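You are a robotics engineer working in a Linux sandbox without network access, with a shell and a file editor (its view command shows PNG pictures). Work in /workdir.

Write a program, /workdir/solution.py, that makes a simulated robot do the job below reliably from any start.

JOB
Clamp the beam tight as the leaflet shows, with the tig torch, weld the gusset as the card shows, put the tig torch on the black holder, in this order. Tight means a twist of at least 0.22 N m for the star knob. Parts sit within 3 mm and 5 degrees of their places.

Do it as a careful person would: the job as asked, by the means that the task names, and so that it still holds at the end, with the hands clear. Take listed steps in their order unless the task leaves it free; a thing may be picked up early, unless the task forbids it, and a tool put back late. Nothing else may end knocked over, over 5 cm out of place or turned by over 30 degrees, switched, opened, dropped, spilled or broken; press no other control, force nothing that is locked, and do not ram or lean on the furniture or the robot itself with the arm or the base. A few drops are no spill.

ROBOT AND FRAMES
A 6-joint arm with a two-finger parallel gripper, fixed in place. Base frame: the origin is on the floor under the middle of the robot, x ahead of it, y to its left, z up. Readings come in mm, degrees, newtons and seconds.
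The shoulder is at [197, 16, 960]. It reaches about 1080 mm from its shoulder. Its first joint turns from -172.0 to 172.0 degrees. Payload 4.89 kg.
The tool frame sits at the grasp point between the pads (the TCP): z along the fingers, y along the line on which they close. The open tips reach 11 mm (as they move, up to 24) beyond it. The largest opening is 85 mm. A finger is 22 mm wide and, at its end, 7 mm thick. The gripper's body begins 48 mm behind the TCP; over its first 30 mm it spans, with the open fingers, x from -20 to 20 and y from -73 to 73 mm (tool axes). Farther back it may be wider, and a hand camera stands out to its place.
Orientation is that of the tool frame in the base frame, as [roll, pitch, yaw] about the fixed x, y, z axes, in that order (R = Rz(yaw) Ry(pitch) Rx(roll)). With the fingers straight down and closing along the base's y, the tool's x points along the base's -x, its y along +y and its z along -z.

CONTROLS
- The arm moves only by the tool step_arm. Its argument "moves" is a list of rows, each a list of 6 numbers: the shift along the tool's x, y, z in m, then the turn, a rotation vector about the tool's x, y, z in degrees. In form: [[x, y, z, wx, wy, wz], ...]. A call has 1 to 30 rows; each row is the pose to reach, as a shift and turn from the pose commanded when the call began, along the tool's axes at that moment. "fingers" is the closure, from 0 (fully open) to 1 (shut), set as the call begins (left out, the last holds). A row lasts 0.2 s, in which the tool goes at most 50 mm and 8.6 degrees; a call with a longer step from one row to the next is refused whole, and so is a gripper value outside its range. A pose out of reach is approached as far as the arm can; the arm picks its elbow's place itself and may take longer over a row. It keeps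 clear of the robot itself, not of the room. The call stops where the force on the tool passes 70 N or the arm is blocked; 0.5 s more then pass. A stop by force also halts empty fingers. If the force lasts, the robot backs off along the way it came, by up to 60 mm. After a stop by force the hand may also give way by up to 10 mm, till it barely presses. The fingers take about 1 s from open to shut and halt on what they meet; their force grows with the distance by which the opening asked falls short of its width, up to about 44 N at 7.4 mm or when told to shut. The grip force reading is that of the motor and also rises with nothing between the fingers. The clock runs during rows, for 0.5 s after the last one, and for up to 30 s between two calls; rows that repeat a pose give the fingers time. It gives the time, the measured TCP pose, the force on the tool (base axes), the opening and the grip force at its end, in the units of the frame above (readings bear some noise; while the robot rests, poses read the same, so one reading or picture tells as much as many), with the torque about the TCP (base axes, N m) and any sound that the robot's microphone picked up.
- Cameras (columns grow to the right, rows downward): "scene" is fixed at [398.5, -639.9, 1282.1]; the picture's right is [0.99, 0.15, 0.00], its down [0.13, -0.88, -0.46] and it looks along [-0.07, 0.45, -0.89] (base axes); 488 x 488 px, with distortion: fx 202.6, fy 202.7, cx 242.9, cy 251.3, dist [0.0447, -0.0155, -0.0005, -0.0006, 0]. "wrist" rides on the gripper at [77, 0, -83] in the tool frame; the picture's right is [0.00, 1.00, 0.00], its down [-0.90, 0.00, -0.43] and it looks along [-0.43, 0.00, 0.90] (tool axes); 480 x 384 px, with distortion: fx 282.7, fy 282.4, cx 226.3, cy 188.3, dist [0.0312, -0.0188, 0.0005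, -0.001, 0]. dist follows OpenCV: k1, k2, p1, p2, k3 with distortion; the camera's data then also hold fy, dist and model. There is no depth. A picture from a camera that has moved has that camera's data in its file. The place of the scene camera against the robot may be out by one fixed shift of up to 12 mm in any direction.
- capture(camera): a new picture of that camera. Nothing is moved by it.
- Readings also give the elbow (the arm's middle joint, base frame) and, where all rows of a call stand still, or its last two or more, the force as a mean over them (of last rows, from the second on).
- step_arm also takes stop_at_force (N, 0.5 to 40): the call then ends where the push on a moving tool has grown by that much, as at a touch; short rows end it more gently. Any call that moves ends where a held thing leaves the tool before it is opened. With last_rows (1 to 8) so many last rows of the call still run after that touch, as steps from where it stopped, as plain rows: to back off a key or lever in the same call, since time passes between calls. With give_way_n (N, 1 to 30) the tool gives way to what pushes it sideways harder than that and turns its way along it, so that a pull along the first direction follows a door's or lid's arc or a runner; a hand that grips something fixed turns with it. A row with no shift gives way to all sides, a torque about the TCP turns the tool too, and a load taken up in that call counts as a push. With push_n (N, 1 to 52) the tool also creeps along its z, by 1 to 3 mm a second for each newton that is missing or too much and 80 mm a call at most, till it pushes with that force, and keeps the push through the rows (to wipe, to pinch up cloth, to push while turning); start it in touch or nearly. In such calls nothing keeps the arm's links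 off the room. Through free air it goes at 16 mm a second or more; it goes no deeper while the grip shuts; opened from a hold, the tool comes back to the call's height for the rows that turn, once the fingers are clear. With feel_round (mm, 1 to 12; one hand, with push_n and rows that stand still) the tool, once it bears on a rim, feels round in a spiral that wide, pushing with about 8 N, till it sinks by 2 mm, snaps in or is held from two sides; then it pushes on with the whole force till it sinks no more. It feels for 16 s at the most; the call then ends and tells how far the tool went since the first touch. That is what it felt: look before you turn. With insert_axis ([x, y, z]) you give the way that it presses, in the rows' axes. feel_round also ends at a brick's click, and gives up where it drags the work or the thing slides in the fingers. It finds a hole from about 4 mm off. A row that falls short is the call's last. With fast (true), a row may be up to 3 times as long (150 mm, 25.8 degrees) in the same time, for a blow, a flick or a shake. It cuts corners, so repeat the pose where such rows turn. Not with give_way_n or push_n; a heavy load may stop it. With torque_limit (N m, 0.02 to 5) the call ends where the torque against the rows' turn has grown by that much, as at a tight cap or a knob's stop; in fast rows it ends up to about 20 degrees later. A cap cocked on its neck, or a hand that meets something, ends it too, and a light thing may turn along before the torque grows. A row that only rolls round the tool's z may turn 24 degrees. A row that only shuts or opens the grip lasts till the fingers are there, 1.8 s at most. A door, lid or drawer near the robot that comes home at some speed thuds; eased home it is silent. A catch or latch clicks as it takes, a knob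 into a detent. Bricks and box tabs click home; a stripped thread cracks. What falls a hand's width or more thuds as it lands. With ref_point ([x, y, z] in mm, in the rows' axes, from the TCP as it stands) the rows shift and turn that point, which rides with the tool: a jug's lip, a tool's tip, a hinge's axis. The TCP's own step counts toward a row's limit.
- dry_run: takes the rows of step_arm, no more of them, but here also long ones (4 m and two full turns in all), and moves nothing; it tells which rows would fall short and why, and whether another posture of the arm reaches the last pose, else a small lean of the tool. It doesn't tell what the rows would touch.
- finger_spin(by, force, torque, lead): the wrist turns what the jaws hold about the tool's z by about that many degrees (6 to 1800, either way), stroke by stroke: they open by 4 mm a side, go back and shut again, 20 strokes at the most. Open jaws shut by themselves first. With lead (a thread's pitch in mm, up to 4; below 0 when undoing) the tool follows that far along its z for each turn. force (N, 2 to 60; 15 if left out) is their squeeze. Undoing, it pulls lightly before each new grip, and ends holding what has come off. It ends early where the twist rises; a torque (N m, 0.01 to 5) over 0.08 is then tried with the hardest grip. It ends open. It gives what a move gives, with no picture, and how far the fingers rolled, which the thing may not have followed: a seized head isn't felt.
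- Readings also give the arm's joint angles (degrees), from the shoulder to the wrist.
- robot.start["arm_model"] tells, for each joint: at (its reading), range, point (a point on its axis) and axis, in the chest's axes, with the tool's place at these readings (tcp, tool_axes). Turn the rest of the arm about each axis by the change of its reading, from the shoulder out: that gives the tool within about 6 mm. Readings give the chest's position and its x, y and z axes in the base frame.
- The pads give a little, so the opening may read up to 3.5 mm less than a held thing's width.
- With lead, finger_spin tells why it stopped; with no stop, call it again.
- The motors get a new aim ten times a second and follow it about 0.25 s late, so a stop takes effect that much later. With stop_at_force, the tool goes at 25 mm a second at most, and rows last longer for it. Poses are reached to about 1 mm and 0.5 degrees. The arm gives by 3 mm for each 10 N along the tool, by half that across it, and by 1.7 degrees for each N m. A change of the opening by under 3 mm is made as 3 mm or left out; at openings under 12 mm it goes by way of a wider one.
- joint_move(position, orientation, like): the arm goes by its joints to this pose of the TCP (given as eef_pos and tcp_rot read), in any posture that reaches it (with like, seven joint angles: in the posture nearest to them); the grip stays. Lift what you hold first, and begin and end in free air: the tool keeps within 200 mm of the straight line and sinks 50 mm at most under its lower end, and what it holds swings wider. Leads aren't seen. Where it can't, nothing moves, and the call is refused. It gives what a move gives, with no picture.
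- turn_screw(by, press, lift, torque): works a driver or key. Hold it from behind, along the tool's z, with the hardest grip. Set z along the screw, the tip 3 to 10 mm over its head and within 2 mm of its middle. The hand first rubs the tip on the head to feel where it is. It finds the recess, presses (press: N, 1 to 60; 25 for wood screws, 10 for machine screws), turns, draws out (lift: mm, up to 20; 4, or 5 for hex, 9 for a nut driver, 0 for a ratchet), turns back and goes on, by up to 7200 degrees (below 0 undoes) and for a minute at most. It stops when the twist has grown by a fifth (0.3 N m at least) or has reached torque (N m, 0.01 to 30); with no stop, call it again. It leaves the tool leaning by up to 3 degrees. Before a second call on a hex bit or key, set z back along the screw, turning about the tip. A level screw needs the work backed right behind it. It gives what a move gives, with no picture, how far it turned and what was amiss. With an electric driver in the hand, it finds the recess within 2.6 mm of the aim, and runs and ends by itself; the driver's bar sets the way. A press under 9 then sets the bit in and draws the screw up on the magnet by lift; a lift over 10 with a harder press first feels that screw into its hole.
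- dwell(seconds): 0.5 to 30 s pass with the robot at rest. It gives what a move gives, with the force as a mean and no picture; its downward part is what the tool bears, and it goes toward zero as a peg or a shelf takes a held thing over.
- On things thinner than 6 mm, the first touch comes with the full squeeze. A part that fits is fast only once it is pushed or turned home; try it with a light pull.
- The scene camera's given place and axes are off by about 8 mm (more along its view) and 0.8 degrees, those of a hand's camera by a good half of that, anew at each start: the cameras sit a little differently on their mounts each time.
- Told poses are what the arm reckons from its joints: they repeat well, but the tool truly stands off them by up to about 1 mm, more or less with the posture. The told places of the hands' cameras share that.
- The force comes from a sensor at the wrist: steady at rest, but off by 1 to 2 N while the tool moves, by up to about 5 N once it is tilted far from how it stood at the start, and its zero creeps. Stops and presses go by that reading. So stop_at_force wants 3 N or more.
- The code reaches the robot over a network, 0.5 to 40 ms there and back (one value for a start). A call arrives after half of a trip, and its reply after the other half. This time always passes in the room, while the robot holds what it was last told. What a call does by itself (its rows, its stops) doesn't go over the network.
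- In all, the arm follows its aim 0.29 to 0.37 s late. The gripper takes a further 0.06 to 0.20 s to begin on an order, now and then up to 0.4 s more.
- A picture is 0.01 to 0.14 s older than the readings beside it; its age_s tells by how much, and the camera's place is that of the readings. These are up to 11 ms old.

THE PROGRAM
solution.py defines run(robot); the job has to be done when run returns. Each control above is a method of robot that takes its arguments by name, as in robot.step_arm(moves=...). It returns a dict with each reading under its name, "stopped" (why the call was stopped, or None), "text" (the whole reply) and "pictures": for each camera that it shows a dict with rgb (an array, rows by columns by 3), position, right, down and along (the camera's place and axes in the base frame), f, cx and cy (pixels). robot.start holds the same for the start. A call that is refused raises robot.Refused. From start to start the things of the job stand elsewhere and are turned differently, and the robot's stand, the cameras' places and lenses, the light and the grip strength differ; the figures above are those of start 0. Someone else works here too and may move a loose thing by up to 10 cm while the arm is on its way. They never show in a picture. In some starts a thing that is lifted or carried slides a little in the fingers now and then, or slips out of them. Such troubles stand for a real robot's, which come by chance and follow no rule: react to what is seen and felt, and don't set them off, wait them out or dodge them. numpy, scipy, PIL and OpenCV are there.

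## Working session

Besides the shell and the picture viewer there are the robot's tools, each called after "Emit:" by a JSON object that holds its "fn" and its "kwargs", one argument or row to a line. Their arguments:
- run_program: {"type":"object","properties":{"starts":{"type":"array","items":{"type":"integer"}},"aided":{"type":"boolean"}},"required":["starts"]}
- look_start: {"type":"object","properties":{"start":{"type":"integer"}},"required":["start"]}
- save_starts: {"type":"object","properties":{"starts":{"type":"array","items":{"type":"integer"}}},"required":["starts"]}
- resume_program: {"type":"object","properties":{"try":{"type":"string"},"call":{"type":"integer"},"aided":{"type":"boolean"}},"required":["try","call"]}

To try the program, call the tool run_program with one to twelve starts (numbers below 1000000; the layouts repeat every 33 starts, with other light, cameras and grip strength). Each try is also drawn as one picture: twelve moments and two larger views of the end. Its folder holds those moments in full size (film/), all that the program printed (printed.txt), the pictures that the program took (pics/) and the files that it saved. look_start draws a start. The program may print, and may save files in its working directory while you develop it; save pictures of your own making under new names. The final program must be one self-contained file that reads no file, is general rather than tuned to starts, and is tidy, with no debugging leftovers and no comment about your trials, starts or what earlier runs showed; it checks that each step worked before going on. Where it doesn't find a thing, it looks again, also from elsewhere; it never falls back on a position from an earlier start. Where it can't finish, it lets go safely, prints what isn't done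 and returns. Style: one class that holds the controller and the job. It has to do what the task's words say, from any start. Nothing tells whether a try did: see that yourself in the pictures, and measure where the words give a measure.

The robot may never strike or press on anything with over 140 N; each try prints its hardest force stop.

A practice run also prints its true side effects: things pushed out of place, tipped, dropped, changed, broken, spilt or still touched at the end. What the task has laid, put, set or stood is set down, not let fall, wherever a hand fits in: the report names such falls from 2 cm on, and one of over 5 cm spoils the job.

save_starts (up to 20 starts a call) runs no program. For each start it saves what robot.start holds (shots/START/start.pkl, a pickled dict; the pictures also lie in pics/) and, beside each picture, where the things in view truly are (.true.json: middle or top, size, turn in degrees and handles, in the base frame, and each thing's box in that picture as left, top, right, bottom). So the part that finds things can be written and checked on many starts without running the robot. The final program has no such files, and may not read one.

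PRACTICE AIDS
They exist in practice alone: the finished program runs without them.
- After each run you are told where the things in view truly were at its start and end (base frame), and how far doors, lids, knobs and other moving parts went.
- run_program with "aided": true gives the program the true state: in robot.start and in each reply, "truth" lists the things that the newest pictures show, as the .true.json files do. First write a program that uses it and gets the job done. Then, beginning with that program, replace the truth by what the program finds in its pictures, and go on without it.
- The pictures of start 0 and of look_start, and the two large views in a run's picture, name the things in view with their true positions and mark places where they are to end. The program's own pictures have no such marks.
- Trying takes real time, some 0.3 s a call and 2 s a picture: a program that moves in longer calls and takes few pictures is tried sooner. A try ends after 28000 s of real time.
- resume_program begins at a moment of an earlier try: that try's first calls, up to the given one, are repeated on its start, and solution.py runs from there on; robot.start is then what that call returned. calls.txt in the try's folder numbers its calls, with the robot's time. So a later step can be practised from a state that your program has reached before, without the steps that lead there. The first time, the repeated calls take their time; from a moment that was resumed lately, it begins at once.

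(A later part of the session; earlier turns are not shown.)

```bash
cd /workdir && ls -la . src runs | head -100 && cat mk.sh && cat src/a_geom.py
```

```text
.:
total 200
drwxr-xr-x  8 agent agent  4096 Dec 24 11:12 .
drwxr-xr-x 22 root  root   4096 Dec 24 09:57 ..
-rw-r--r--  1 agent agent  1398 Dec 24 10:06 base.py
-rw-r--r--  1 agent agent  7374 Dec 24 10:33 cal.pkl
-rw-r--r--  1 agent agent  2240 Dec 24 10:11 cal0.py
-rw-r--r--  1 agent agent  1314 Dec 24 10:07 camu.py
-rw-r--r--  1 agent agent   558 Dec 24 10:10 dump.py
-rw-r--r--  1 agent agent   710 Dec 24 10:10 dump2.py
-rw-r--r--  1 agent agent   280 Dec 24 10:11 he1.npy
-rw-r--r--  1 agent agent  1269 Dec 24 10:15 ik0.py
-rw-r--r--  1 agent agent  1889 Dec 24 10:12 lay.py
-rw-r--r--  1 agent agent  2310 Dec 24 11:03 lg.py
-rw-r--r--  1 agent agent   715 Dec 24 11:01 lv.py
-rw-r--r--  1 agent agent  2371 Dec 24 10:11 m1.py
-rw-r--r--  1 agent agent  1507 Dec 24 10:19 m2.py
-rwxr-xr-x  1 agent agent   151 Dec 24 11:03 mk.sh
-rw-r--r--  1 agent agent   642 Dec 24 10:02 mont.py
-rw-r--r--  1 agent agent   465 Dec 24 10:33 off.py
drwxr-xr-x  2 agent agent  4096 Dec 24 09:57 pics
-rw-r--r--  1 agent agent   334 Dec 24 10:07 rot.py
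drwxr-xr-x 25 agent agent  4096 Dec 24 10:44 runs
drwxr-xr-x 39 agent agent  4096 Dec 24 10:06 shots
-rwxr-xr-x  1 agent agent   304 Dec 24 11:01 show.sh
-rw-r--r--  1 agent agent 44730 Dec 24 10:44 solution.py
drwxr-xr-x  2 agent agent  4096 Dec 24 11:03 src
drwxr-xr-x  3 agent agent  4096 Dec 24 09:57 start0
-rw-r--r--  1 agent agent   554 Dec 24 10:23 t2.py
-rw-r--r--  1 agent agent   579 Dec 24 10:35 t3.py
-rw-r--r--  1 agent agent  1201 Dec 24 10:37 t4.py
-rw-r--r--  1 agent agent  1886 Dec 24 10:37 t5.py
-rw-r--r--  1 agent agent   407 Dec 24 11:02 t6.py
-rw-r--r--  1 agent agent  1282 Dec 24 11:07 t7.py
-rw-r--r--  1 agent agent  1761 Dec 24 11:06 t8.py
-rw-r--r--  1 agent agent   701 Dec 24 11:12 t9.py
-rw-r--r--  1 agent agent  3029 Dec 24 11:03 t_cal.py
-rw-r--r--  1 agent agent  1060 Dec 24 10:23 t_ik.py
drwxr-xr-x  2 agent agent  4096 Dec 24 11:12 v
-rw-r--r--  1 agent agent  1156 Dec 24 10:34 views.py

runs:
total 100
drwxr-xr-x 25 agent agent 4096 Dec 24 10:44 .
drwxr-xr-x  8 agent agent 4096 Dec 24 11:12 ..
drwxr-xr-x  3 agent agent 4096 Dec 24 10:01 002_start1
drwxr-xr-x  4 agent agent 4096 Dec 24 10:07 004_start1
drwxr-xr-x  4 agent agent 4096 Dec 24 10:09 005_start1
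drwxr-xr-x  4 agent agent 4096 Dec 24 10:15 006_start2
drwxr-xr-x  4 agent agent 4096 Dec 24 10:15 006_start4
drwxr-xr-x  4 agent agent 4096 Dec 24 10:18 007_start5
drwxr-xr-x  4 agent agent 4096 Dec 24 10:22 008_start7
drwxr-xr-x  4 agent agent 4096 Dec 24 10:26 009_start2
drwxr-xr-x  4 agent agent 4096 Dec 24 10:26 009_start31
drwxr-xr-x  4 agent agent 4096 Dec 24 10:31 010_start0
drwxr-xr-x  4 agent agent 4096 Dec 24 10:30 010_start10
drwxr-xr-x  4 agent agent 4096 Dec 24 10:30 010_start11
drwxr-xr-x  4 agent agent 4096 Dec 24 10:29 010_start13
drwxr-xr-x  4 agent agent 4096 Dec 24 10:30 010_start17
drwxr-xr-x  4 agent agent 4096 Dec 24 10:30 010_start20
drwxr-xr-x  4 agent agent 4096 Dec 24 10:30 010_start21
drwxr-xr-x  4 agent agent 4096 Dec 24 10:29 010_start24
drwxr-xr-x  4 agent agent 4096 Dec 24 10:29 010_start30
drwxr-xr-x  4 agent agent 4096 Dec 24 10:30 010_start34
drwxr-xr-x  4 agent agent 4096 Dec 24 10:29 010_start36
drwxr-xr-x  4 agent agent 4096 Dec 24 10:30 010_start37
drwxr-xr-x  4 agent agent 4096 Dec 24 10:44 011_start5
drwxr-xr-x  4 agent agent 4096 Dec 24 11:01 012_start7

src:
total 104
drwxr-xr-x 2 agent agent  4096 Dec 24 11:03 .
drwxr-xr-x 8 agent agent  4096 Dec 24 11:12 ..
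-rw-r--r-- 1 agent agent  5934 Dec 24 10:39 a_geom.py
-rw-r--r-- 1 agent agent  7588 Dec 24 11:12 b2_cell.py
-rw-r--r-- 1 agent agent  5017 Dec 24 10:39 b_arm.py
-rw-r--r-- 1 agent agent  8943 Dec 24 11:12 c2_find.py
-rw-r--r-- 1 agent agent 10508 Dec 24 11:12 c_see.py
-rw-r--r-- 1 agent agent 11909 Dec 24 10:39 d_job.py
-rw-r--r-- 1 agent agent  4785 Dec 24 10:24 d_job0.py
-rw-r--r-- 1 agent agent  1686 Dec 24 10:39 dev.py
-rw-r--r-- 1 agent agent  1445 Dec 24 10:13 explore1.py
-rw-r--r-- 1 agent agent   628 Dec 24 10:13 run1.py
-rw-r--r-- 1 agent agent  1401 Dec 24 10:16 run2.py
-rw-r--r-- 1 agent agent  1536 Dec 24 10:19 run3.py
-rw-r--r-- 1 agent agent   951 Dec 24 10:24 run4.py
-rw-r--r-- 1 agent agent  4049 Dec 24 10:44 run5.py
#!/bin/bash
cd /workdir/src; cat a_geom.py b_arm.py b2_cell.py c_see.py c2_find.py d_job.py "$@" > ../solution.py; cd ..; python3 -c "import solution"
"""Builds the short beam in its jig as the leaflet shows, welds the gusset and puts the torch back.

Lengths are in mm, angles in degrees, poses are 4x4 matrices. The jig frame has its origin in the
middle of the plate's top, x across the plate away from the robot, y along it and z up.
"""
from functools import lru_cache
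from itertools import combinations, permutations, product
from types import SimpleNamespace as Record

import cv2
import numpy as np
from scipy import ndimage
from scipy.optimize import least_squares
from scipy.spatial.transform import Rotation

# ---------------------------------------------------------------------------------------- poses


def unit(v):
    v = np.asarray(v, float)
    return v / np.maximum(np.linalg.norm(v, axis=-1, keepdims=True), 1e-9)


def shift(x=0.0, y=0.0, z=0.0):
    pose = np.eye(4)
    pose[:3, 3] = x, y, z
    return pose


def turn(x=0.0, y=0.0, z=0.0):
    """The turn about a rotation vector."""
    pose = np.eye(4)
    pose[:3, :3] = Rotation.from_rotvec([x, y, z], degrees=True).as_matrix()
    return pose


def inv(pose):
    return np.linalg.inv(pose)


def apply(pose, points):
    return np.asarray(points, float) @ pose[:3, :3].T + pose[:3, 3]


def twist(pose):
    """A pose as its shift and rotation vector."""
    return np.r_[pose[:3, 3], Rotation.from_matrix(pose[:3, :3]).as_rotvec(degrees=True)]


def untwist(six):
    return shift(*six[:3]) @ turn(*six[3:])


def yaw_of(pose):
    return np.degrees(np.arctan2(pose[1, 0], pose[0, 0]))


def wrap(angle, period=360.0):
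    return (angle + period / 2) % period - period / 2


def mean_pose(poses):
    return poses[0] @ untwist(np.mean([twist(inv(poses[0]) @ p) for p in poses], 0))


def flat(x, y, z, yaw=0.0):
    return shift(x, y, z) @ turn(z=yaw)


def hand(x, y, z, heading=0.0, lean=0.0):
    """A tool pose, fingers down. The camera looks toward heading; lean swings its view down."""
    return flat(x, y, z, heading) @ turn(y=180 + lean)


# --------------------------------------------------------------------------------------- shapes
# A shape is a set of convex solids (as planes) with sample points on their edges. Each sample
# holds: point, tangent, the normals of the two faces that meet there, and whether it is smooth.


def shape_of(samples, solids, corners):
    return Record(samples=samples, solids=solids, corners=corners, bounds=[(c.min(0), c.max(0)) for c in corners])


def edge(a, b, n1, n2, smooth=0.0, step=2.5):
    a, b = np.asarray(a, float), np.asarray(b, float)
    count = max(1, int(round(np.linalg.norm(b - a) / step)))
    points = a + (np.arange(count)[:, None] + 0.5) / count * (b - a)
    return np.c_[points, np.tile(np.r_[unit(b - a), n1, n2, smooth], (count, 1))]


def loft(rings, smooth=False, step=2.5):
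    """The convex solid through a stack of (outline, z); the outlines run counterclockwise."""
    rings = [np.c_[np.asarray(outline, float), np.full(len(outline), z)] for outline, z in rings]
    count = len(rings[0])
    sides = [unit(np.cross(np.roll(lo, -1, 0) - lo, hi - lo)) for lo, hi in zip(rings, rings[1:])]
    faces = [np.tile([0, 0, -1.0], (count, 1)), *sides, np.tile([0, 0, 1.0], (count, 1))]
    samples = []
    for k, ring in enumerate(rings):
        for i in range(count):
            samples.append(edge(ring[i], ring[(i + 1) % count], faces[k][i], faces[k + 1][i], 0, step))
            if k < len(sides):
                samples.append(edge(ring[i], rings[k + 1][i], sides[k][i - 1], sides[k][i], smooth, step))
    planes = [np.c_[n, (n * ring).sum(1)] for n, ring in zip(sides, rings)]
    planes.append([[0, 0, -1, -rings[0][0, 2]], [0, 0, 1, rings[-1][0, 2]]])
    return shape_of(np.vstack(samples), [np.vstack(planes)], [np.vstack(rings)])


def oblong(x0, x1, y0, y1):
    return [(x0, y0), (x1, y0), (x1, y1), (x0, y1)]


def circle(radius, count=24, x=0.0, y=0.0):
    angles = np.arange(count) * 2 * np.pi / count
    return np.c_[x + radius * np.cos(angles), y + radius * np.sin(angles)]


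def box(x0, x1, y0, y1, z0, z1, step=2.5):
    outline = oblong(x0, x1, y0, y1)
    return loft([(outline, z0), (outline, z1)], step=step)


def lathe(profile, x=0.0, y=0.0):
    """A convex solid of revolution from (radius, z) pairs."""
    return loft([(circle(radius, 24, x, y), z) for radius, z in profile], smooth=True)


def marking(outline, z):
    """An outline on a level face: a painted ring or the mouth of a hole."""
    ring = np.c_[np.asarray(outline, float), np.full(len(outline), z)]
    samples = [edge(a, b, (0, 0, 1), (0, 0, -1)) for a, b in zip(ring, np.roll(ring, -1, 0))]
    return shape_of(np.vstack(samples), [], [])


def filled(surface, *pieces):
    """A shape with the edges of a surface that isn't convex, and convex pieces as its body."""
    body = join(*pieces)
    return shape_of(surface.samples, body.solids, body.corners)


def join(*shapes):
    return shape_of(np.vstack([s.samples for s in shapes]), [p for s in shapes for p in s.solids],
                    [c for s in shapes for c in s.corners])


def placed(shape, pose):
    s, rot = shape.samples, pose[:3, :3]
    samples = np.c_[apply(pose, s[:, :3]), s[:, 3:6] @ rot.T, s[:, 6:9] @ rot.T, s[:, 9:12] @ rot.T, s[:, 12]]
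    solids = [np.c_[p[:, :3] @ rot.T, p[:, 3] + p[:, :3] @ rot.T @ pose[:3, 3]] for p in shape.solids]
    return shape_of(samples, solids, [apply(pose, c) for c in shape.corners])


def hidden(points, eye, solids, grow=-0.3):
    """Which points have one of the solids between them and the eye."""
    rays = eye - points
    out = np.zeros(len(points), bool)
    for planes in solids:
        slope = rays @ planes[:, :3].T
        slope[np.abs(slope) < 1e-9] = 1e-9
        reach = (planes[:, 3] + grow - points @ planes[:, :3].T) / slope
        enter = np.where(slope < 0, reach, 0).max(1)
        leave = np.where(slope > 0, reach, 1).min(1)
        out |= np.maximum(enter, 0) < leave
    return out
```

```bash
cd /workdir && cat src/b_arm.py src/b2_cell.py
```

```text
# ------------------------------------------------------------------------------------ the robot

SHOULDER = np.array([60.0, 0.0, 960.0])
UPPER_ARM, FOREARM, SIDE_STEP, WRIST_STEP, TOOL_LENGTH = 425.0, 392.0, 134.0, 100.0, 242.0
JOINT_LOW = np.array([-165.0, -90.0, 10.0, -60.0, 20.0, -171.0])
JOINT_HIGH = np.array([165.0, 108.0, 160.0, 265.0, 160.0, 171.0])
FULL_OPENING = 85.0
UP = np.array([0.0, 0.0, 1.0])


def joints_for(tool):
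    """The elbow-up joint angles for a tool pose in the base frame, or None if out of reach."""
    x_axis, z_axis = tool[:3, 0], tool[:3, 2]
    wrist = tool[:3, 3] - TOOL_LENGTH * z_axis - SHOULDER
    radius = np.hypot(wrist[0], wrist[1])
    if radius < 2 * SIDE_STEP:
        return None
    pan = np.arctan2(wrist[1], wrist[0]) - np.arcsin(SIDE_STEP / radius)
    out, side = np.array([np.cos(pan), np.sin(pan), 0]), np.array([-np.sin(pan), np.cos(pan), 0])
    step = unit(np.cross(z_axis, side))
    inner = wrist - WRIST_STEP * step
    cosine = ((inner @ out) ** 2 + inner[2] ** 2 - UPPER_ARM ** 2 - FOREARM ** 2) / (2 * UPPER_ARM * FOREARM)
    if abs(cosine) > 1:
        return None
    elbow = np.arccos(cosine)
    lift = np.arctan2(inner @ out, inner[2]) - np.arctan2(FOREARM * np.sin(elbow), UPPER_ARM + FOREARM * cosine)
    pitch = lift + elbow + np.arctan2(step[2], step @ out)
    roll = np.arctan2(-x_axis @ np.cross(z_axis, step), -x_axis @ step)
    q = np.degrees([pan, lift, elbow, pitch, np.arccos(z_axis @ side), roll])
    return q if np.all((q > JOINT_LOW) & (q < JOINT_HIGH)) else None


def posture(q):
    """The tool pose at these joint angles, and balls (x, y, z, radius) round forearm and wrist."""
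    elbow = shift(*SHOULDER) @ turn(z=q[0]) @ turn(y=q[1]) @ shift(z=UPPER_ARM) @ turn(y=q[2])
    wrist = elbow @ shift(z=FOREARM) @ turn(y=-q[3]) @ shift(y=SIDE_STEP)
    flange = wrist @ shift(x=WRIST_STEP) @ turn(x=90 - q[4]) @ turn(y=180) @ turn(z=q[5])
    centres = np.vstack([apply(elbow, [(0, 7, z) for z in np.linspace(0, FOREARM, 8)]),
                         apply(wrist, [(0, -90, 0), (0, -45, 0), (-20, 0, 0), (50, 0, 0)]),
                         apply(flange, [(0, 0, -20), (0, 0, 30), (0, 0, 70)])])
    return flange @ shift(z=TOOL_LENGTH), np.c_[centres, np.full(len(centres), 56.0)]


def tip_depth(opening):
    """How far the fingertips reach beyond the TCP: they swing on links 57 mm long."""
    return np.sqrt(57.1 ** 2 - (opening / 2 - 5.2) ** 2) - 32.8


def hand_blocks(opening):
    """The hand as boxes (x0, x1, y0, y1, z0, z1) in the tool frame, pads first."""
    y, tip = opening / 2, tip_depth(opening)
    finger = [(-11, 11, y, y + 7.5, tip - 38, tip),
              (-9, 9, y + 7.5, y + 10, tip - 38, tip - 4),
              (-9, 9, y + 10, y + 14, tip - 38, tip - 11),
              (-16, 16, y, y + 35, tip - 62, tip - 38)]
    fingers = [b for x0, x1, y0, y1, z0, z1 in finger
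               for b in ((x0, x1, y0, y1, z0, z1), (x0, x1, -y1, -y0, z0, z1))]
    span = min(75, y + 58)
    return fingers + [(-20, 20, -span, span, -100, min(-45, tip - 56)), (-39, 39, -39, 39, -175, -104),
                      (-59, -30, -21, 21, -126, -86), (39, 63, -10, 10, -130, -104),
                      (61, 101, -22, 22, -120, -80)]


def skin(block, step):
    """Points all over the faces of a box."""
    axes = [np.linspace(lo, hi, max(2, int(np.ceil((hi - lo) / step)) + 1))
            for lo, hi in zip(block[::2], block[1::2])]
    points = np.stack(np.meshgrid(*axes), -1).reshape(-1, 3)
    return points[((points == block[::2]) | (points == block[1::2])).any(1)]


@lru_cache(maxsize=None)
def hand_points(opening):
    blocks = hand_blocks(opening)
    return np.vstack([skin(b, 5.5) for b in blocks[:6]] + [skin(b, 12) for b in blocks[6:]])


def clearance(points, shapes, radius=0.0):
    """The least distance, up to 30 mm, from balls round these points to the shapes."""
    least = 30.0
    reach = np.max(radius) + least
    low, high = points.min(0) - reach, points.max(0) + reach
    radius = np.broadcast_to(radius, len(points))
    for shape in shapes:
        for planes, (lo, hi) in zip(shape.solids, shape.bounds):
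            if (lo < high).all() and (hi > low).all():
                gap = np.maximum(lo - points, points - hi).max(1)
                near = gap - radius < least
                if near.any():
                    faces = (points[near] @ planes[:, :3].T - planes[:, 3]).max(1)
                    least = min(least, (np.maximum(faces, gap[near]) - radius[near]).min())
    return least


def hand_clearance(tool, opening, shapes):
    """The least distance from the hand to the shapes."""
    corners = apply(inv(tool), np.vstack([c for shape in shapes for c in shape.corners]))
    corners = corners[np.abs(corners).max(1) < 190]
    blocks = np.array(hand_blocks(opening))[:, None]
    poke = np.maximum(blocks[..., ::2] - corners, corners - blocks[..., 1::2]).max(2).min(initial=30)
    return min(poke, clearance(apply(tool, hand_points(round(opening))), shapes))


# ------------------------------------------------------------------------------ the jig and kit

BENCH = -18.0
BENCH_AREA = (-251.5, 480.0, -545.0, 590.0)
HOLES = np.array([(50.5, 130), (50.5, -130), (-29.2, 169), (-29.2, -169), (-50.5, 130), (-50.5, -130)])
RINGS = join(*(marking(circle(radius, 24, x, y), 0) for x, y in HOLES for radius in (5.5, 8.1, 11.4)))
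MIDDLE, STUD, BLOCK = 8.5, 105.0, 145.0
LENGTHWAYS = turn(x=90)


def mirrored(*shapes):
    """The shapes and their mirror images across the middle of the jig."""
    return join(*shapes, *(placed(s, np.diag([1.0, -1, 1, 1])) for s in shapes))


JIG = join(box(-76, 76, -200, 200, BENCH, 0), box(59, 76, -125, -100, 0, 10), mirrored(
    lathe([(4, 0), (4, 45)], MIDDLE, STUD), box(-15, 32, BLOCK - 8.5, BLOCK + 8.5, 0, 16), box(-15, 32, 34, 46, 0, 21),
    box(-4, 21, 46, 52, 0, 27.5), box(24.5, 48, 161, 169, 0, 19),
    lathe([(8, 0), (8, 7)], 64, 187), lathe([(8, 0), (8, 7)], -64, 187)))
PIN_RACK = join(box(2.5, 93.5, 250, 410, BENCH, 1),
                *(marking(circle(6, 16, x, y), 1) for x in (23.5, 73.5) for y in (275, 330, 385)))
BAR_RACK = join(box(-145, -108, -102, 142, BENCH, -16),
                *(box(x, x + 12.5, y, y + 24, BENCH, -2) for x in (-144.5, -121) for y in (-102, 118)))
HOLDER = join(box(-185, -130, -379, -245, BENCH, -12),
              *(box(-177, -136, y, y + 12, BENCH, 66) for y in (-267, -369)),
              *(box(-168, -145, y, y + 15, 39, 52) for y in (-255, -384)))
STANDS = join(loft([(oblong(185, 480, 110, 575), BENCH), (oblong(345, 480, 110, 575), 290)], step=99),
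              loft([(oblong(215, 480, -185, 110), BENCH), (oblong(345, 480, -185, 110), 230)], step=99),
              box(240, 480, -540, -310, BENCH, 260, step=99))
FURNITURE = [JIG, PIN_RACK, BAR_RACK, HOLDER, STANDS]
BENCH_TOP = marking(oblong(*BENCH_AREA), BENCH)

TORCH_HOME = flat(-156.5, -312, 60)
TORCH_HEAD = shift(0, 101.5, -58.3) @ turn(x=11.8)
TORCH = join(box(-11, 11, -61, 61, -10, 10), placed(lathe([(6.5, -84), (6.5, -61)]), LENGTHWAYS),
             placed(lathe([(6, 61), (6, 74)]), LENGTHWAYS),
             *(placed(lathe(profile), TORCH_HEAD) for profile in (
                 [(0.3, 0), (1, 2), (1, 5)], [(4.7, 5), (5.3, 27)], [(5.3, 27), (8.3, 36), (8.7, 70)], [(5, 70), (5, 92)])))
TORCH_ROOM = placed(TORCH, TORCH_HOME)

PIN = join(lathe([(3.5, 0), (5, 2), (5, 14)]), lathe([(8, 14), (8, 39), (5, 45)]))
TUBE = join(box(-12.5, 12.5, -160, 160, 0, 25),
            *(placed(marking(oblong(-10.5, 10.5, 2, 23), 160), turn(z=a) @ LENGTHWAYS) for a in (0, 180)))
BAR = box(-4, 4, -160, 160, 0, 25)
CHANNEL = [(-12.5, 0), (-9.5, 0), (-9.5, 22), (9.5, 22), (9.5, 0), (12.5, 0), (12.5, 25), (-12.5, 25)]
RIB = filled(placed(loft([(CHANNEL, -24), (CHANNEL, 24)]), LENGTHWAYS),
             box(-12.5, -9.5, -24, 24, 0, 25), box(9.5, 12.5, -24, 24, 0, 25), box(-12.5, 12.5, -24, 24, 22, 25))
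GUSSET = join(box(-24, 24, -45, 45, 0, 4), lathe([(10, 4), (10, 26)]), marking(circle(4.5), 26))
STRAP = join(box(-11, 11, -48, 48, 0, 12), marking(circle(5), 12))
STAR = circle(1, 60) * (13.6 + 4.3 * np.abs(np.cos(np.arange(60) * np.pi / 10)) ** 1.3)[:, None]
KNOB = join(lathe([(8.5, 0), (8.5, 11)]), marking(circle(4.3), 25),
            filled(loft([(STAR, 11), (STAR, 25)], smooth=True), loft([(circle(13, 12), z) for z in (11, 25)]),
                   *(loft([(circle(3.6, 8, x, y), z) for z in (11, 25)]) for x, y in circle(13.6, 6))))


def handle(point, azimuth, width, bite, cost=0.0):
    """A place to pinch: the closing line's middle and way, and how far the pads should reach below it."""
    return Record(point=np.array(point, float), across=turn(z=azimuth)[:3, 0], width=width, bite=bite, cost=cost)


def resting(shape, x=0.0, y=0.0):
    """The pose of a shape that lies on the level z = 0 over the origin, after a turn about x or y."""
    pose = turn(x, y)
    corners = apply(pose, np.vstack(shape.corners))
    middle = (corners.min(0) + corners.max(0)) / 2
    return shift(-middle[0], -middle[1], -corners[:, 2].min()) @ pose


def kind(name, shape, colour, turns, falls, handles, places, entry):
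    """A sort of part.

    turns is the angle about z after which it looks the same, falls are the other ways it may lie,
    and entry is how far above its place it can first meet the jig.
    """
    corners = np.vstack(shape.corners)
    return Record(name=name, shape=shape, colour=colour, period=turns, turns=[turn(z=a) for a in range(0, 360, turns)],
                  rests=[np.eye(4)] + [resting(shape, *fall) for fall in falls], handles=handles, places=places,
                  entry=entry, middle=(corners.min(0) + corners.max(0)) / 2, reach=np.ptp(corners, axis=0).max() / 2)


# Colours against the bench's grey: log(red / green) and log(blue / green), and how far each may stray.
SHINY, STEEL = (-0.055, 0.04, 0.035, 0.16), (0.075, 0.0, 0.045, 0.07)
YELLOW, RED = (0.07, -0.58, 0.2, 0.24), (0.95, 0.0, 0.4, 0.3)
PINS = kind("pin", PIN, SHINY, 15, [(0, 90), (0, 75), (0, 60)],
            [handle((0, 0, z), a, 16, 7, cost) for a in range(0, 180, 15) for z, cost in ((26, 0), (31, 0.6))],
            [flat(x, y, -14) for x, y in HOLES], 14)
TUBES = kind("square tube", TUBE, STEEL, 180, [], [handle((0, y, 12.5), 0, 25, 8, abs(y) / 6) for y in (0, 15, -15)],
             [flat(-29, 0, 0)], 31)
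BARS = kind("flat bar", BAR, STEEL, 180, [(0, 90)], [handle((0, y, 12.5), 0, 8, 8, abs(y) / 6) for y in (0, 15, -15)],
            [flat(37.5, 0, 0)], 31)
RIBS = kind("rib", RIB, STEEL, 180, [(0, 90), (0, 180)], [handle((0, y, 18), 0, 25, 7, abs(y) / 8) for y in (0, 10, -10)]
            + [handle((0, 0, 18), 90, 48, 8, 1)], [flat(MIDDLE, y, 0, 90) for y in (BLOCK, -BLOCK)], 25)
GUSSETS = kind("gusset", GUSSET, STEEL, 180, [],
               [handle((0, 0, 17), a, 20, 8, 0.3 * (a % 90 > 0)) for a in range(0, 180, 15)], [flat(MIDDLE, 0, 21)], 7)
STRAPS = kind("strap", STRAP, YELLOW, 180, [(0, 90)], [handle((0, y, 6), 0, 22, 4, abs(y) / 12) for y in (0, 18, -18, 36, -36)],
              [flat(MIDDLE, y, 25, 90) for y in (STUD, -STUD)], 20)
KNOBS = kind("star knob", KNOB, RED, 60, [(0, 180)], [handle((0, 0, 19), a, 35, 8) for a in (30, 90, 150)],
             [flat(MIDDLE, y, 37) for y in (STUD, -STUD)], 8)
KIT = PINS, TUBES, BARS, RIBS, GUSSETS, STRAPS, KNOBS


def thing(of_kind, pose):
    return Record(kind=of_kind, pose=pose, body=placed(of_kind.shape, pose))


def tilt(pose):
    """How far a pose's z axis is from the vertical."""
    return np.degrees(np.arccos(min(abs(pose[2, 2]), 1.0)))


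def grips(part):
    """The ways to take a part, best first: the tool's pose, the part's pose in the tool, the opening."""
    found = []
    for h in part.kind.handles:
        across, point = part.pose[:3, :3] @ h.across, apply(part.pose, h.point)
        if abs(across[2]) > 0.2:
            continue
        square = np.degrees(np.arctan2(across[1], across[0])) + 90
        for flip, lean, less in product((0, 180), range(-60, 61, 10), (0, 2, 4, 6)):
            bite, sine, cosine = h.bite - less, abs(np.sin(np.radians(lean))), np.cos(np.radians(lean))
            if bite < 2:
                continue
            inward = min(22, bite / max(sine, 1e-6)) / 2
            back = (bite - inward * sine) / cosine
            tool = hand(*point, square + flip, lean) @ shift(np.sign(lean) * (11 - inward), 0, back - tip_depth(h.width))
            found.append(Record(tool=tool, hold=inv(tool) @ part.pose, width=h.width,
                                cost=h.cost + 0.4 * less + (lean / 30) ** 2))
    return sorted(found, key=lambda g: g.cost)
```

```bash
cd /workdir && cat src/c_see.py src/c2_find.py
```

```text
# --------------------------------------------------------------------------------------- seeing
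# A view holds an undistorted picture, the camera's pose and a mask of what the hand leaves free.


def straightened(picture):
    """The picture without lens distortion, scaled so that its light parts are about 1."""
    f, cx, cy = picture["f"], picture["cx"], picture["cy"]
    lens = np.array([[f, 0, cx], [0, picture.get("fy", f), cy], [0, 0, 1]])
    ideal = np.array([[f, 0, cx], [0, f, cy], [0, 0, 1]])
    rgb = np.asarray(picture["rgb"], np.float32)
    maps = cv2.initUndistortRectifyMap(lens, np.asarray(picture.get("dist", np.zeros(5)), float), None, ideal,
                                       rgb.shape[1::-1], cv2.CV_32FC1)
    image = cv2.remap(rgb, *maps, cv2.INTER_CUBIC, borderMode=cv2.BORDER_REPLICATE)
    return cv2.GaussianBlur(image, (0, 0), 0.6) / np.float32(max(np.percentile(rgb[:220].mean(2), 80), 20))


def pixels(view, local):
    """Where points given in the camera's frame lie in the picture."""
    return local[..., :2] / np.maximum(local[..., 2:], 1.0) * view.f + view.centre


def project(view, points):
    return pixels(view, apply(inv(view.pose), points))


def sample(image, uv, outside=0.0):
    """Reads an image at an array of pixel positions with two or more leading axes."""
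    uv = np.asarray(uv, np.float32)
    values = cv2.remap(image, uv.reshape(len(uv), -1, 2), None, cv2.INTER_LINEAR,
                       borderMode=cv2.BORDER_CONSTANT, borderValue=(outside,) * 3)
    return values.reshape(uv.shape[:-1] + image.shape[2:])


def free_mask(view, margin):
    """1 where the picture shows the room, 0 where it shows the hand and along its border."""
    mask = np.zeros(view.image.shape[:2], np.uint8)
    for block in hand_blocks(view.opening)[:9]:
        corners = project(view, apply(view.tool, list(product(block[:2], block[2:4], block[4:]))))
        cv2.fillConvexPoly(mask, cv2.convexHull(np.clip(corners, -3000, 3000).round().astype(np.int32)), 1)
    mask[[0, -1]] = mask[:, [0, -1]] = 1
    return (cv2.distanceTransform(1 - mask, cv2.DIST_L2, 3) > margin).astype(np.float32)


def level_grid(x0, x1, y0, y1, z, step):
    x, y = np.meshgrid(np.arange(x0, x1, step), np.arange(y0, y1, step), indexing="ij")
    return np.stack([x, y, np.full_like(x, z, dtype=float)], -1)


def peaks(score, floor, spacing, most):
    """The indices of the highest local maxima of a map."""
    tops = np.argwhere((score >= ndimage.maximum_filter(score, spacing)) & (score > floor))
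    return [tuple(t) for t in tops[np.argsort(-score[tuple(tops.T)])][:most]]


def facing(shape, eye):
    """The edge samples that show from a point, and which of them are on the outline."""
    s = shape.samples
    first, second = (((eye - s[:, :3]) * s[:, k:k + 3]).sum(1) > 0 for k in (6, 9))
    keep = (first != second) | (first & second & (s[:, 12] == 0))
    keep[keep] = ~hidden(s[keep, :3], eye, shape.solids)
    return s[keep], (first != second)[keep]


def edge_matches(view, shape, relative, blockers, reach):
    """Pairs the shape's visible edge samples with the picture's edges up to reach pixels off."""
    s, outline = facing(shape, inv(relative)[:3, 3])
    local = apply(relative, s[:, :3])
    keep = (sample(view.free, pixels(view, local)[None])[0] > 0.99) & (local[:, 2] > 20)
    keep[keep] = ~hidden(apply(view.pose, local[keep]), view.pose[:3, 3], blockers, 0.0)
    s, outline, local = s[keep], outline[keep], local[keep]
    if len(s) < 3:
        return None
    uv = pixels(view, local)
    along = pixels(view, local + s[:, 3:6] @ relative[:3, :3].T) - uv
    length = np.linalg.norm(along, axis=1) * local[:, 2] / view.f
    along = unit(along)
    normal = along[:, ::-1] * [1, -1]
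    offsets = np.arange(-reach - 1, reach + 1.01, 0.5)
    line = uv[:, None] + offsets[:, None] * normal[:, None]
    profile = sum(sample(view.image, line + k * along[:, None]) for k in (-1.2, 0, 1.2)) / 3
    slope = np.linalg.norm(profile[:, 2:] - profile[:, :-2], axis=2)
    before, middle, after = slope[:, :-2], slope[:, 1:-1], slope[:, 2:]
    merit = (middle >= before) * (middle > after) * middle ** 0.6 * np.exp(-(offsets[2:-2] / reach) ** 2)
    best = np.arange(len(s)), merit.argmax(1)
    bend = np.maximum(2 * middle[best] - before[best] - after[best], 1e-6)
    offset = offsets[2:-2][best[1]] + np.clip(0.25 * (after[best] - before[best]) / bend, -0.25, 0.25)
    contrast = (merit[best] > 0) * middle[best] ** 2 / (middle[best] ** 2 + 0.03 ** 2)
    return Record(view=view, points=s[:, :3], normal=normal, goal=(uv * normal).sum(1) + offset, offset=offset,
                  contrast=contrast, share=np.minimum(length, 1) * np.where(outline, 1.0, 0.4))


def fit_edges(views, shape, locate, spread, blockers=(), reaches=(5, 4, 2.5, 1.5, 1.5)):
    """Finds the numbers x that lay the shape, at locate(view, x) in each camera, on the pictures' edges.

    spread is how far each number is expected to stray from 0. Also gives the share of the visible
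    edges that the pictures bear out, and how many samples were visible.
    """
    spread = np.asarray(spread, float)
    x = np.zeros(len(spread))
    for reach in reaches:
        found = [edge_matches(v, shape, locate(v, x), blockers, reach) for v in views]
        found = [m for m in found if m]
        if not found:
            return x, 0.0, 0.0

        def misfit(numbers):
            return np.concatenate([(pixels(m.view, apply(locate(m.view, numbers), m.points)) * m.normal).sum(1) - m.goal
                                   for m in found])

        share = np.concatenate([m.share for m in found])
        trust = share * np.concatenate([m.contrast for m in found])
        start = misfit(x)
        slopes = np.stack([(misfit(x + d) - start) / 0.01 for d in np.diag(0.01 * spread)], 1)
        step = np.zeros(len(x))
        for _ in range(4):
            weight = trust / (1 + ((start + slopes @ step) / (0.35 * reach)) ** 2)
            step = -np.linalg.solve(slopes.T * weight @ slopes + np.eye(len(x)), slopes.T * weight @ start + x / spread)
        x = x + step * spread
    return x, trust @ np.exp(-(start + slopes @ step) ** 2) / share.sum(), share.sum()


def fit_pose(views, shape, pose, pivot, spread, blockers=(), reaches=(5, 4, 2.5, 1.5, 1.5)):
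    """Refines a pose; spread gives the leeway of its own three shifts and of three turns about the pivot."""
    loose = np.flatnonzero(spread)
    moved = lambda x: pose @ shift(*pivot) @ untwist(np.bincount(loose, x, 6)) @ shift(*-pivot)
    x, support, seen = fit_edges(views, shape, lambda view, x: inv(view.pose) @ moved(x),
                                 np.asarray(spread, float)[loose], blockers, reaches)
    return Record(pose=moved(x), support=support, seen=seen)


def ring_spots(view, middle, reach=420):
    """Where yellow rings with a dark middle lie on the level plane through a point."""
    step = 1.5
    grid = level_grid(middle[0] - reach, middle[0] + reach, middle[1] - reach, middle[1] + reach, middle[2], step)
    uv = project(view, grid)
    level = sample(view.image, uv)
    yellow = level[..., :2].min(2) - 0.6 * level[..., 2]
    radius = np.hypot(*np.mgrid[-10:11, -10:11]) * step
    pattern = np.where(radius < 5.5, -1.0, (radius > 8) & (radius < 11.5)).astype(np.float32)
    score = np.pad(cv2.matchTemplate(yellow, cv2.GaussianBlur(pattern, (0, 0), 1), cv2.TM_CCOEFF_NORMED), 10)
    score *= ndimage.minimum_filter(sample(view.free, uv), 13) > 0.5
    return np.array([grid[p] for p in peaks(score, 0.55, 11, 16)]).reshape(-1, 3)


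def jig_from_spots(spots, eye):
    """The jig pose that puts most holes on the spots, and their number."""
    holes, marks = HOLES @ [1, 1j], spots[:, :2] @ [1, 1j]
    best = (0, 0, None)
    for (i, j), (a, b) in product(combinations(range(len(holes)), 2), permutations(marks, 2)):
        scale = (b - a) / (holes[j] - holes[i])
        if not 0.85 < abs(scale) < 1.15:
            continue
        misses = np.abs((a + scale * (holes - holes[i]))[:, None] - marks)
        hit = misses.min(1) < 3.5
        scale, origin = np.polyfit(holes[hit], marks[misses.argmin(1)[hit]], 1)
        if (hit.sum(), -misses.min(1)[hit].sum()) > best[:2]:
            middle = eye + (np.array([origin.real, origin.imag, spots[0, 2]]) - eye) / abs(scale)
            best = hit.sum(), -misses.min(1)[hit].sum(), flat(*middle, np.angle(scale, deg=True))
    return best[2], best[0]


def ring_middle(view, point, reach):
    """The pixel at the middle of the yellow ring that lies near a point of the plate, or None."""
    step, half = 0.4, reach + 14
    grid = level_grid(point[0] - half, point[0] + half, point[1] - half, point[1] + half, point[2], step)
    uv = project(view, grid)
    level = sample(view.image, uv)
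    off_ring = np.abs(np.hypot(*np.mgrid[-34:35, -34:35]) * step - 9.75).astype(np.float32)
    band = off_ring < 3.4
    score = cv2.matchTemplate(level[..., :2].mean(2) - level[..., 2], np.clip((1.65 - off_ring) / 0.7, -1, 1),
                              cv2.TM_CCOEFF_NORMED, mask=band.astype(np.float32))
    score = np.nan_to_num(score, posinf=0, neginf=0)
    i, j = np.unravel_index(score.argmax(), score.shape)
    if score[i, j] < 0.7 or min(i, j) == 0 or max(i, j) == len(score) - 1:
        return None
    if sample(view.free, uv[i:i + 69, j:j + 69])[band].min() < 0.5:
        return None
    fine = [step * (c - a) / (4 * b - 2 * a - 2 * c) for a, b, c in (score[i - 1:i + 2, j], score[i, j - 1:j + 2])]
    return project(view, grid[i + 34, j + 34] + [*fine, 0])


def calibrated(views):
    """The jig's pose and the camera's error on its mount that best explain the rings in the views."""
    spread = np.array([8, 8, 8, 1.5, 4, 4, 5, 0.5, 0.5, 0.5])
    camera = lambda view, x: inv(flat(*x[:4])) @ view.pose @ untwist(x[4:])
    x = np.zeros(len(spread))
    for reach in (18, 4):
        seen = [(view, hole, ring_middle(Record(**{**vars(view), "pose": camera(view, x)}), hole, reach))
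                for view in views for hole in np.c_[HOLES, np.zeros(len(HOLES))]]
        seen = [s for s in seen if s[2] is not None]
        if len(seen) < 10:
            return None
        misfit = lambda x: np.ravel([pixels(view, apply(inv(camera(view, x)), hole)) - uv for view, hole, uv in seen])
        x = least_squares(lambda x: np.r_[misfit(x) / 0.3, x / spread], x, loss="soft_l1").x
    return Record(jig=flat(*x[:4]), mount=untwist(x[4:]), error=np.median(np.abs(misfit(x))), count=len(seen))


CELL, DIRECTIONS, BORDER = 1.5, 8, 112


def bench_grey(views):
    """The colour that the bench has in these pictures."""
    grid = level_grid(-240, 180, -480, 560, BENCH, 12)
    seen = np.vstack([sample(v.image, project(v, grid))[sample(v.free, project(v, grid)) > 0.99] for v in views])
    return np.median(seen / np.maximum(seen.mean(1, keepdims=True), 0.01), 0)


def likeness(rgb, colour, grey):
    """How near pixels come to a colour, from 0 to 1. A glint counts as shiny metal."""
    red, green, blue = np.moveaxis(np.log(np.maximum(rgb / grey, 0.02)), -1, 0)
    near = np.exp(-((red - green - colour[0]) / colour[2]) ** 2 - ((blue - green - colour[1]) / colour[3]) ** 2)
    return np.where((colour is SHINY) & (blue > 0.33), 1, near * (green > -1.7)).astype(np.float32)


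def level_maps(views, area, z, colour, grey):
    """How well the views agree, at each cell of a level, on an edge of each direction and on a colour."""
    grid = level_grid(*area, z, CELL)
    total, weights = np.zeros((DIRECTIONS + 1, *grid.shape[:2]), np.float32), np.full(grid.shape[:2], 0.3, np.float32)
    for view in views:
        local = apply(inv(view.pose), grid[::8, ::8])
        inside = np.argwhere(sample(view.free, pixels(view, local)) * (local[..., 2] < 480) > 0) * 8
        if not len(inside):
            continue
        patch = tuple(slice(max(lo - 8, 0), hi + 8) for lo, hi in zip(inside.min(0), inside.max(0)))
        local = apply(inv(view.pose), grid[patch])
        uv = pixels(view, local)
        level = sample(view.image, uv)
        weight = sample(view.free, uv) * np.minimum(300 / np.linalg.norm(local, axis=2), 1).astype(np.float32) ** 3
        dx, dy = (cv2.Sobel(level, -1, *order, scale=1 / 8) for order in ((0, 1), (1, 0)))
        xx, yy, xy = (cv2.transform(a * b, np.ones((1, 3))) for a, b in ((dx, dx), (dy, dy), (dx, dy)))
        energy = xx + yy + 1e-9
        strength = weight * np.sqrt(energy) / (np.sqrt(energy) + 0.04)
        for k, angle in enumerate(np.arange(DIRECTIONS) * 2 * np.pi / DIRECTIONS):
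            across = 0.5 + (0.5 * (yy - xx) * float(np.cos(angle)) - xy * float(np.sin(angle))) / energy
            total[k][patch] += strength * (across * across) ** 2
        total[-1][patch] += weight * likeness(cv2.blur(level, (2, 2)), colour, grey.astype(np.float32))
        weights[patch] += weight
    return [np.pad(np.round(255 * m / weights).astype(np.uint16), BORDER) for m in total]


def top_edges(shape):
    """60 samples of the level edges that show from above, shared fairly between their directions."""
    s = facing(shape, np.array([0, 0, 5000.0]))[0]
    s = s[np.abs(s[:, 5]) < 0.6]
    group = np.round(np.arctan2(s[:, 4], s[:, 3]) / np.pi * 4).astype(int) % 4
    share = np.cumsum(np.bincount(group)[group] ** -0.5)
    return s[np.searchsorted(share, (np.arange(60) + 0.5) / 60 * share[-1])]


def guesses(levels, area, of_kind, rest, floor, most):
    """The poses at which a part, lying in one way on a level floor, best matches the maps."""
    s = top_edges(placed(of_kind.shape, rest))
    inner = s[:, :3] - 3 * unit((s[:, 6:9] + s[:, 9:12]) * [1, 1, 0])
    solid = np.flatnonzero(np.abs(s[:, 6:9] + s[:, 9:12]).sum(1) > 0.1)[::2]
    maps = [levels(3 * round((floor + z) / 3)) for z in s[:, 2]]
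    rows, columns = np.array(maps[0][0].shape) - 2 * BORDER

    def added(layers, points):
        total = np.zeros((rows, columns), np.uint16)
        for layer, (i, j) in zip(layers, np.round(points[:, :2] / CELL).astype(int) + BORDER):
            total += layer[i:i + rows, j:j + columns]
        return total * np.float32(1 / 255 / len(points))

    best, best_yaw = np.zeros((2, rows, columns), np.float32)
    for yaw in np.arange(0, 360 if tilt(rest) > 1 else of_kind.period, min(170 / of_kind.reach, 15)):
        ways = np.round((np.degrees(np.arctan2(s[:, 4], s[:, 3])) + yaw) / 180 * DIRECTIONS).astype(int) % DIRECTIONS
        edges = added([level[way] for level, way in zip(maps, ways)], apply(turn(z=yaw), s[:, :3]))
        score = edges * (0.2 + added([maps[k][-1] for k in solid], apply(turn(z=yaw), inner[solid])))
        best_yaw[score > best] = yaw
        best = np.maximum(best, score)
    return [(best[i, j], flat(area[0] + i * CELL, area[2] + j * CELL, floor, best_yaw[i, j]) @ rest)
            for i, j in peaks(best, 0.1, 11, most)]


def without(view, bodies, outlines=()):
    """The view with these bodies, and the edges of those outlines, masked out."""
    mask = np.zeros(view.free.shape, np.uint8)
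    for corners in (c for body in bodies for c in body.corners):
        local = apply(inv(view.pose), corners)
        if local[:, 2].min() > 10:
            cv2.fillConvexPoly(mask, cv2.convexHull(pixels(view, local).round().astype(np.int32)), 1)
    for shape in outlines:
        local = apply(inv(view.pose), facing(shape, view.pose[:3, 3])[0][:, :3])
        for uv in pixels(view, local[local[:, 2] > 10]).round().astype(int).tolist():
            cv2.circle(mask, uv, 1, 1, -1)
    return Record(**{**vars(view), "free": view.free * (1 - cv2.dilate(mask, np.ones((3, 3))))})


def clear_of(view, points, blockers):
    """Which points the view shows."""
    local = apply(inv(view.pose), points)
    shown = (sample(view.free, pixels(view, local)[None])[0] > 0.99) & (local[:, 2] > 20)
    shown[shown] = ~hidden(points[shown], view.pose[:3, 3], blockers, 0.0)
    return shown


def examine(views, of_kind, pose, spread, others, grey, reaches=(5, 4, 2.5, 1.5, 1.5)):
    """Fits a part to the nearest views, and rates how well its edges and its colour are borne out."""
    middle = apply(pose, of_kind.middle)
    s = of_kind.shape.samples[::3]
    inner = s[:, :3] - 2.5 * unit(s[:, 6:9] + s[:, 9:12])
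    views = [v for v in views if clear_of(v, apply(pose, inner), ()).mean() > 0.15]
    views = sorted(views, key=lambda v: np.linalg.norm(v.pose[:3, 3] - middle))[:7 if of_kind.reach > 100 else 5]
    blockers = [planes for shape in others for planes, (lo, hi) in zip(shape.solids, shape.bounds)
                if np.maximum(lo - middle, middle - hi).max() < of_kind.reach + 70]
    fit = fit_pose(views, of_kind.shape, pose, of_kind.middle, spread, blockers, reaches)
    points = apply(fit.pose, inner)
    colours = [sample(v.image, project(v, points)[None])[0][clear_of(v, points, blockers)] for v in views]
    colours = np.vstack(colours + [np.zeros((1, 3))])
    fit.colour = likeness(colours, of_kind.colour, grey).mean()
    fit.sure = fit.seen > 15 and fit.support > 0.42 and (fit.colour > 0.3 or of_kind is PINS)
    return fit


def leeway(of_kind, pose, slip=3.0):
    """How far a guess at a lying part may be off: three shifts and three turns."""
    if of_kind is PINS:
        return [slip, slip, 2.5] + ([1.0, 1.0, 0] if tilt(pose) < 20 else [12, 12, 0])
    swing = min(150 / of_kind.reach, 10)
    return [slip, slip, 2.0, swing / 3, 2, swing]


def overlap(part, shapes):
    """How deep a part lies in the shapes."""
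    return -clearance(part.body.samples[::2, :3], shapes)


def find_parts(views, area, wanted, known, grey, on_jig=False):
    """Finds up to the wanted number of each kind of part, besides the known things."""
    found, clutter = [], [HOLDER, TORCH_ROOM] + ([] if on_jig else [JIG])
    outlines = [PIN_RACK, BAR_RACK, BENCH_TOP] + ([JIG, RINGS] if on_jig else [])
    views = [without(v, [t.body for t in known] + clutter, outlines) for v in views]
    for of_kind, upright in product((STRAPS, KNOBS, GUSSETS, TUBES, BARS, RIBS, PINS), (True, False)):
        missing = wanted.get(of_kind.name, 0) - sum(t.kind is of_kind for t in found)
        if missing <= 0:
            continue
        clean = [without(v, [t.body for t in found]) for v in views]
        levels = lru_cache(None)(lambda z: level_maps(clean, area, z, of_kind.colour, grey))
        floors = [BENCH] + [BENCH + 5] * (upright and of_kind is PINS) + [0, 24] * on_jig
        options = [g for rest, floor in product(of_kind.rests[:1] if upright else of_kind.rests[1:], floors)
                   for g in guesses(levels, area, of_kind, rest, floor, missing + 2)]
        others = FURNITURE + [t.body for t in known + found]
        fits = [examine(clean, of_kind, pose, leeway(of_kind, pose), (), grey)
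                for _, pose in sorted(options, key=lambda g: -g[0])[:2 * missing + 6]]
        for fit in sorted(fits, key=lambda f: -f.support * (0.5 + f.colour)):
            part = thing(of_kind, fit.pose)
            good = missing and fit.sure and fit.colour > 0.3 and overlap(part, others) < (15 if upright else 4)
            good = good and overlap(part, [t.body for t in known + found]) < 3
            if DEBUG: print('   ', of_kind.name, upright, apply(fit.pose, of_kind.middle).round(), round(tilt(fit.pose)), f'{fit.support:.2f} {fit.colour:.2f} {fit.seen:.0f}', good)
            if good:
                found.append(part)
                missing -= 1
    return found
DEBUG = False
```

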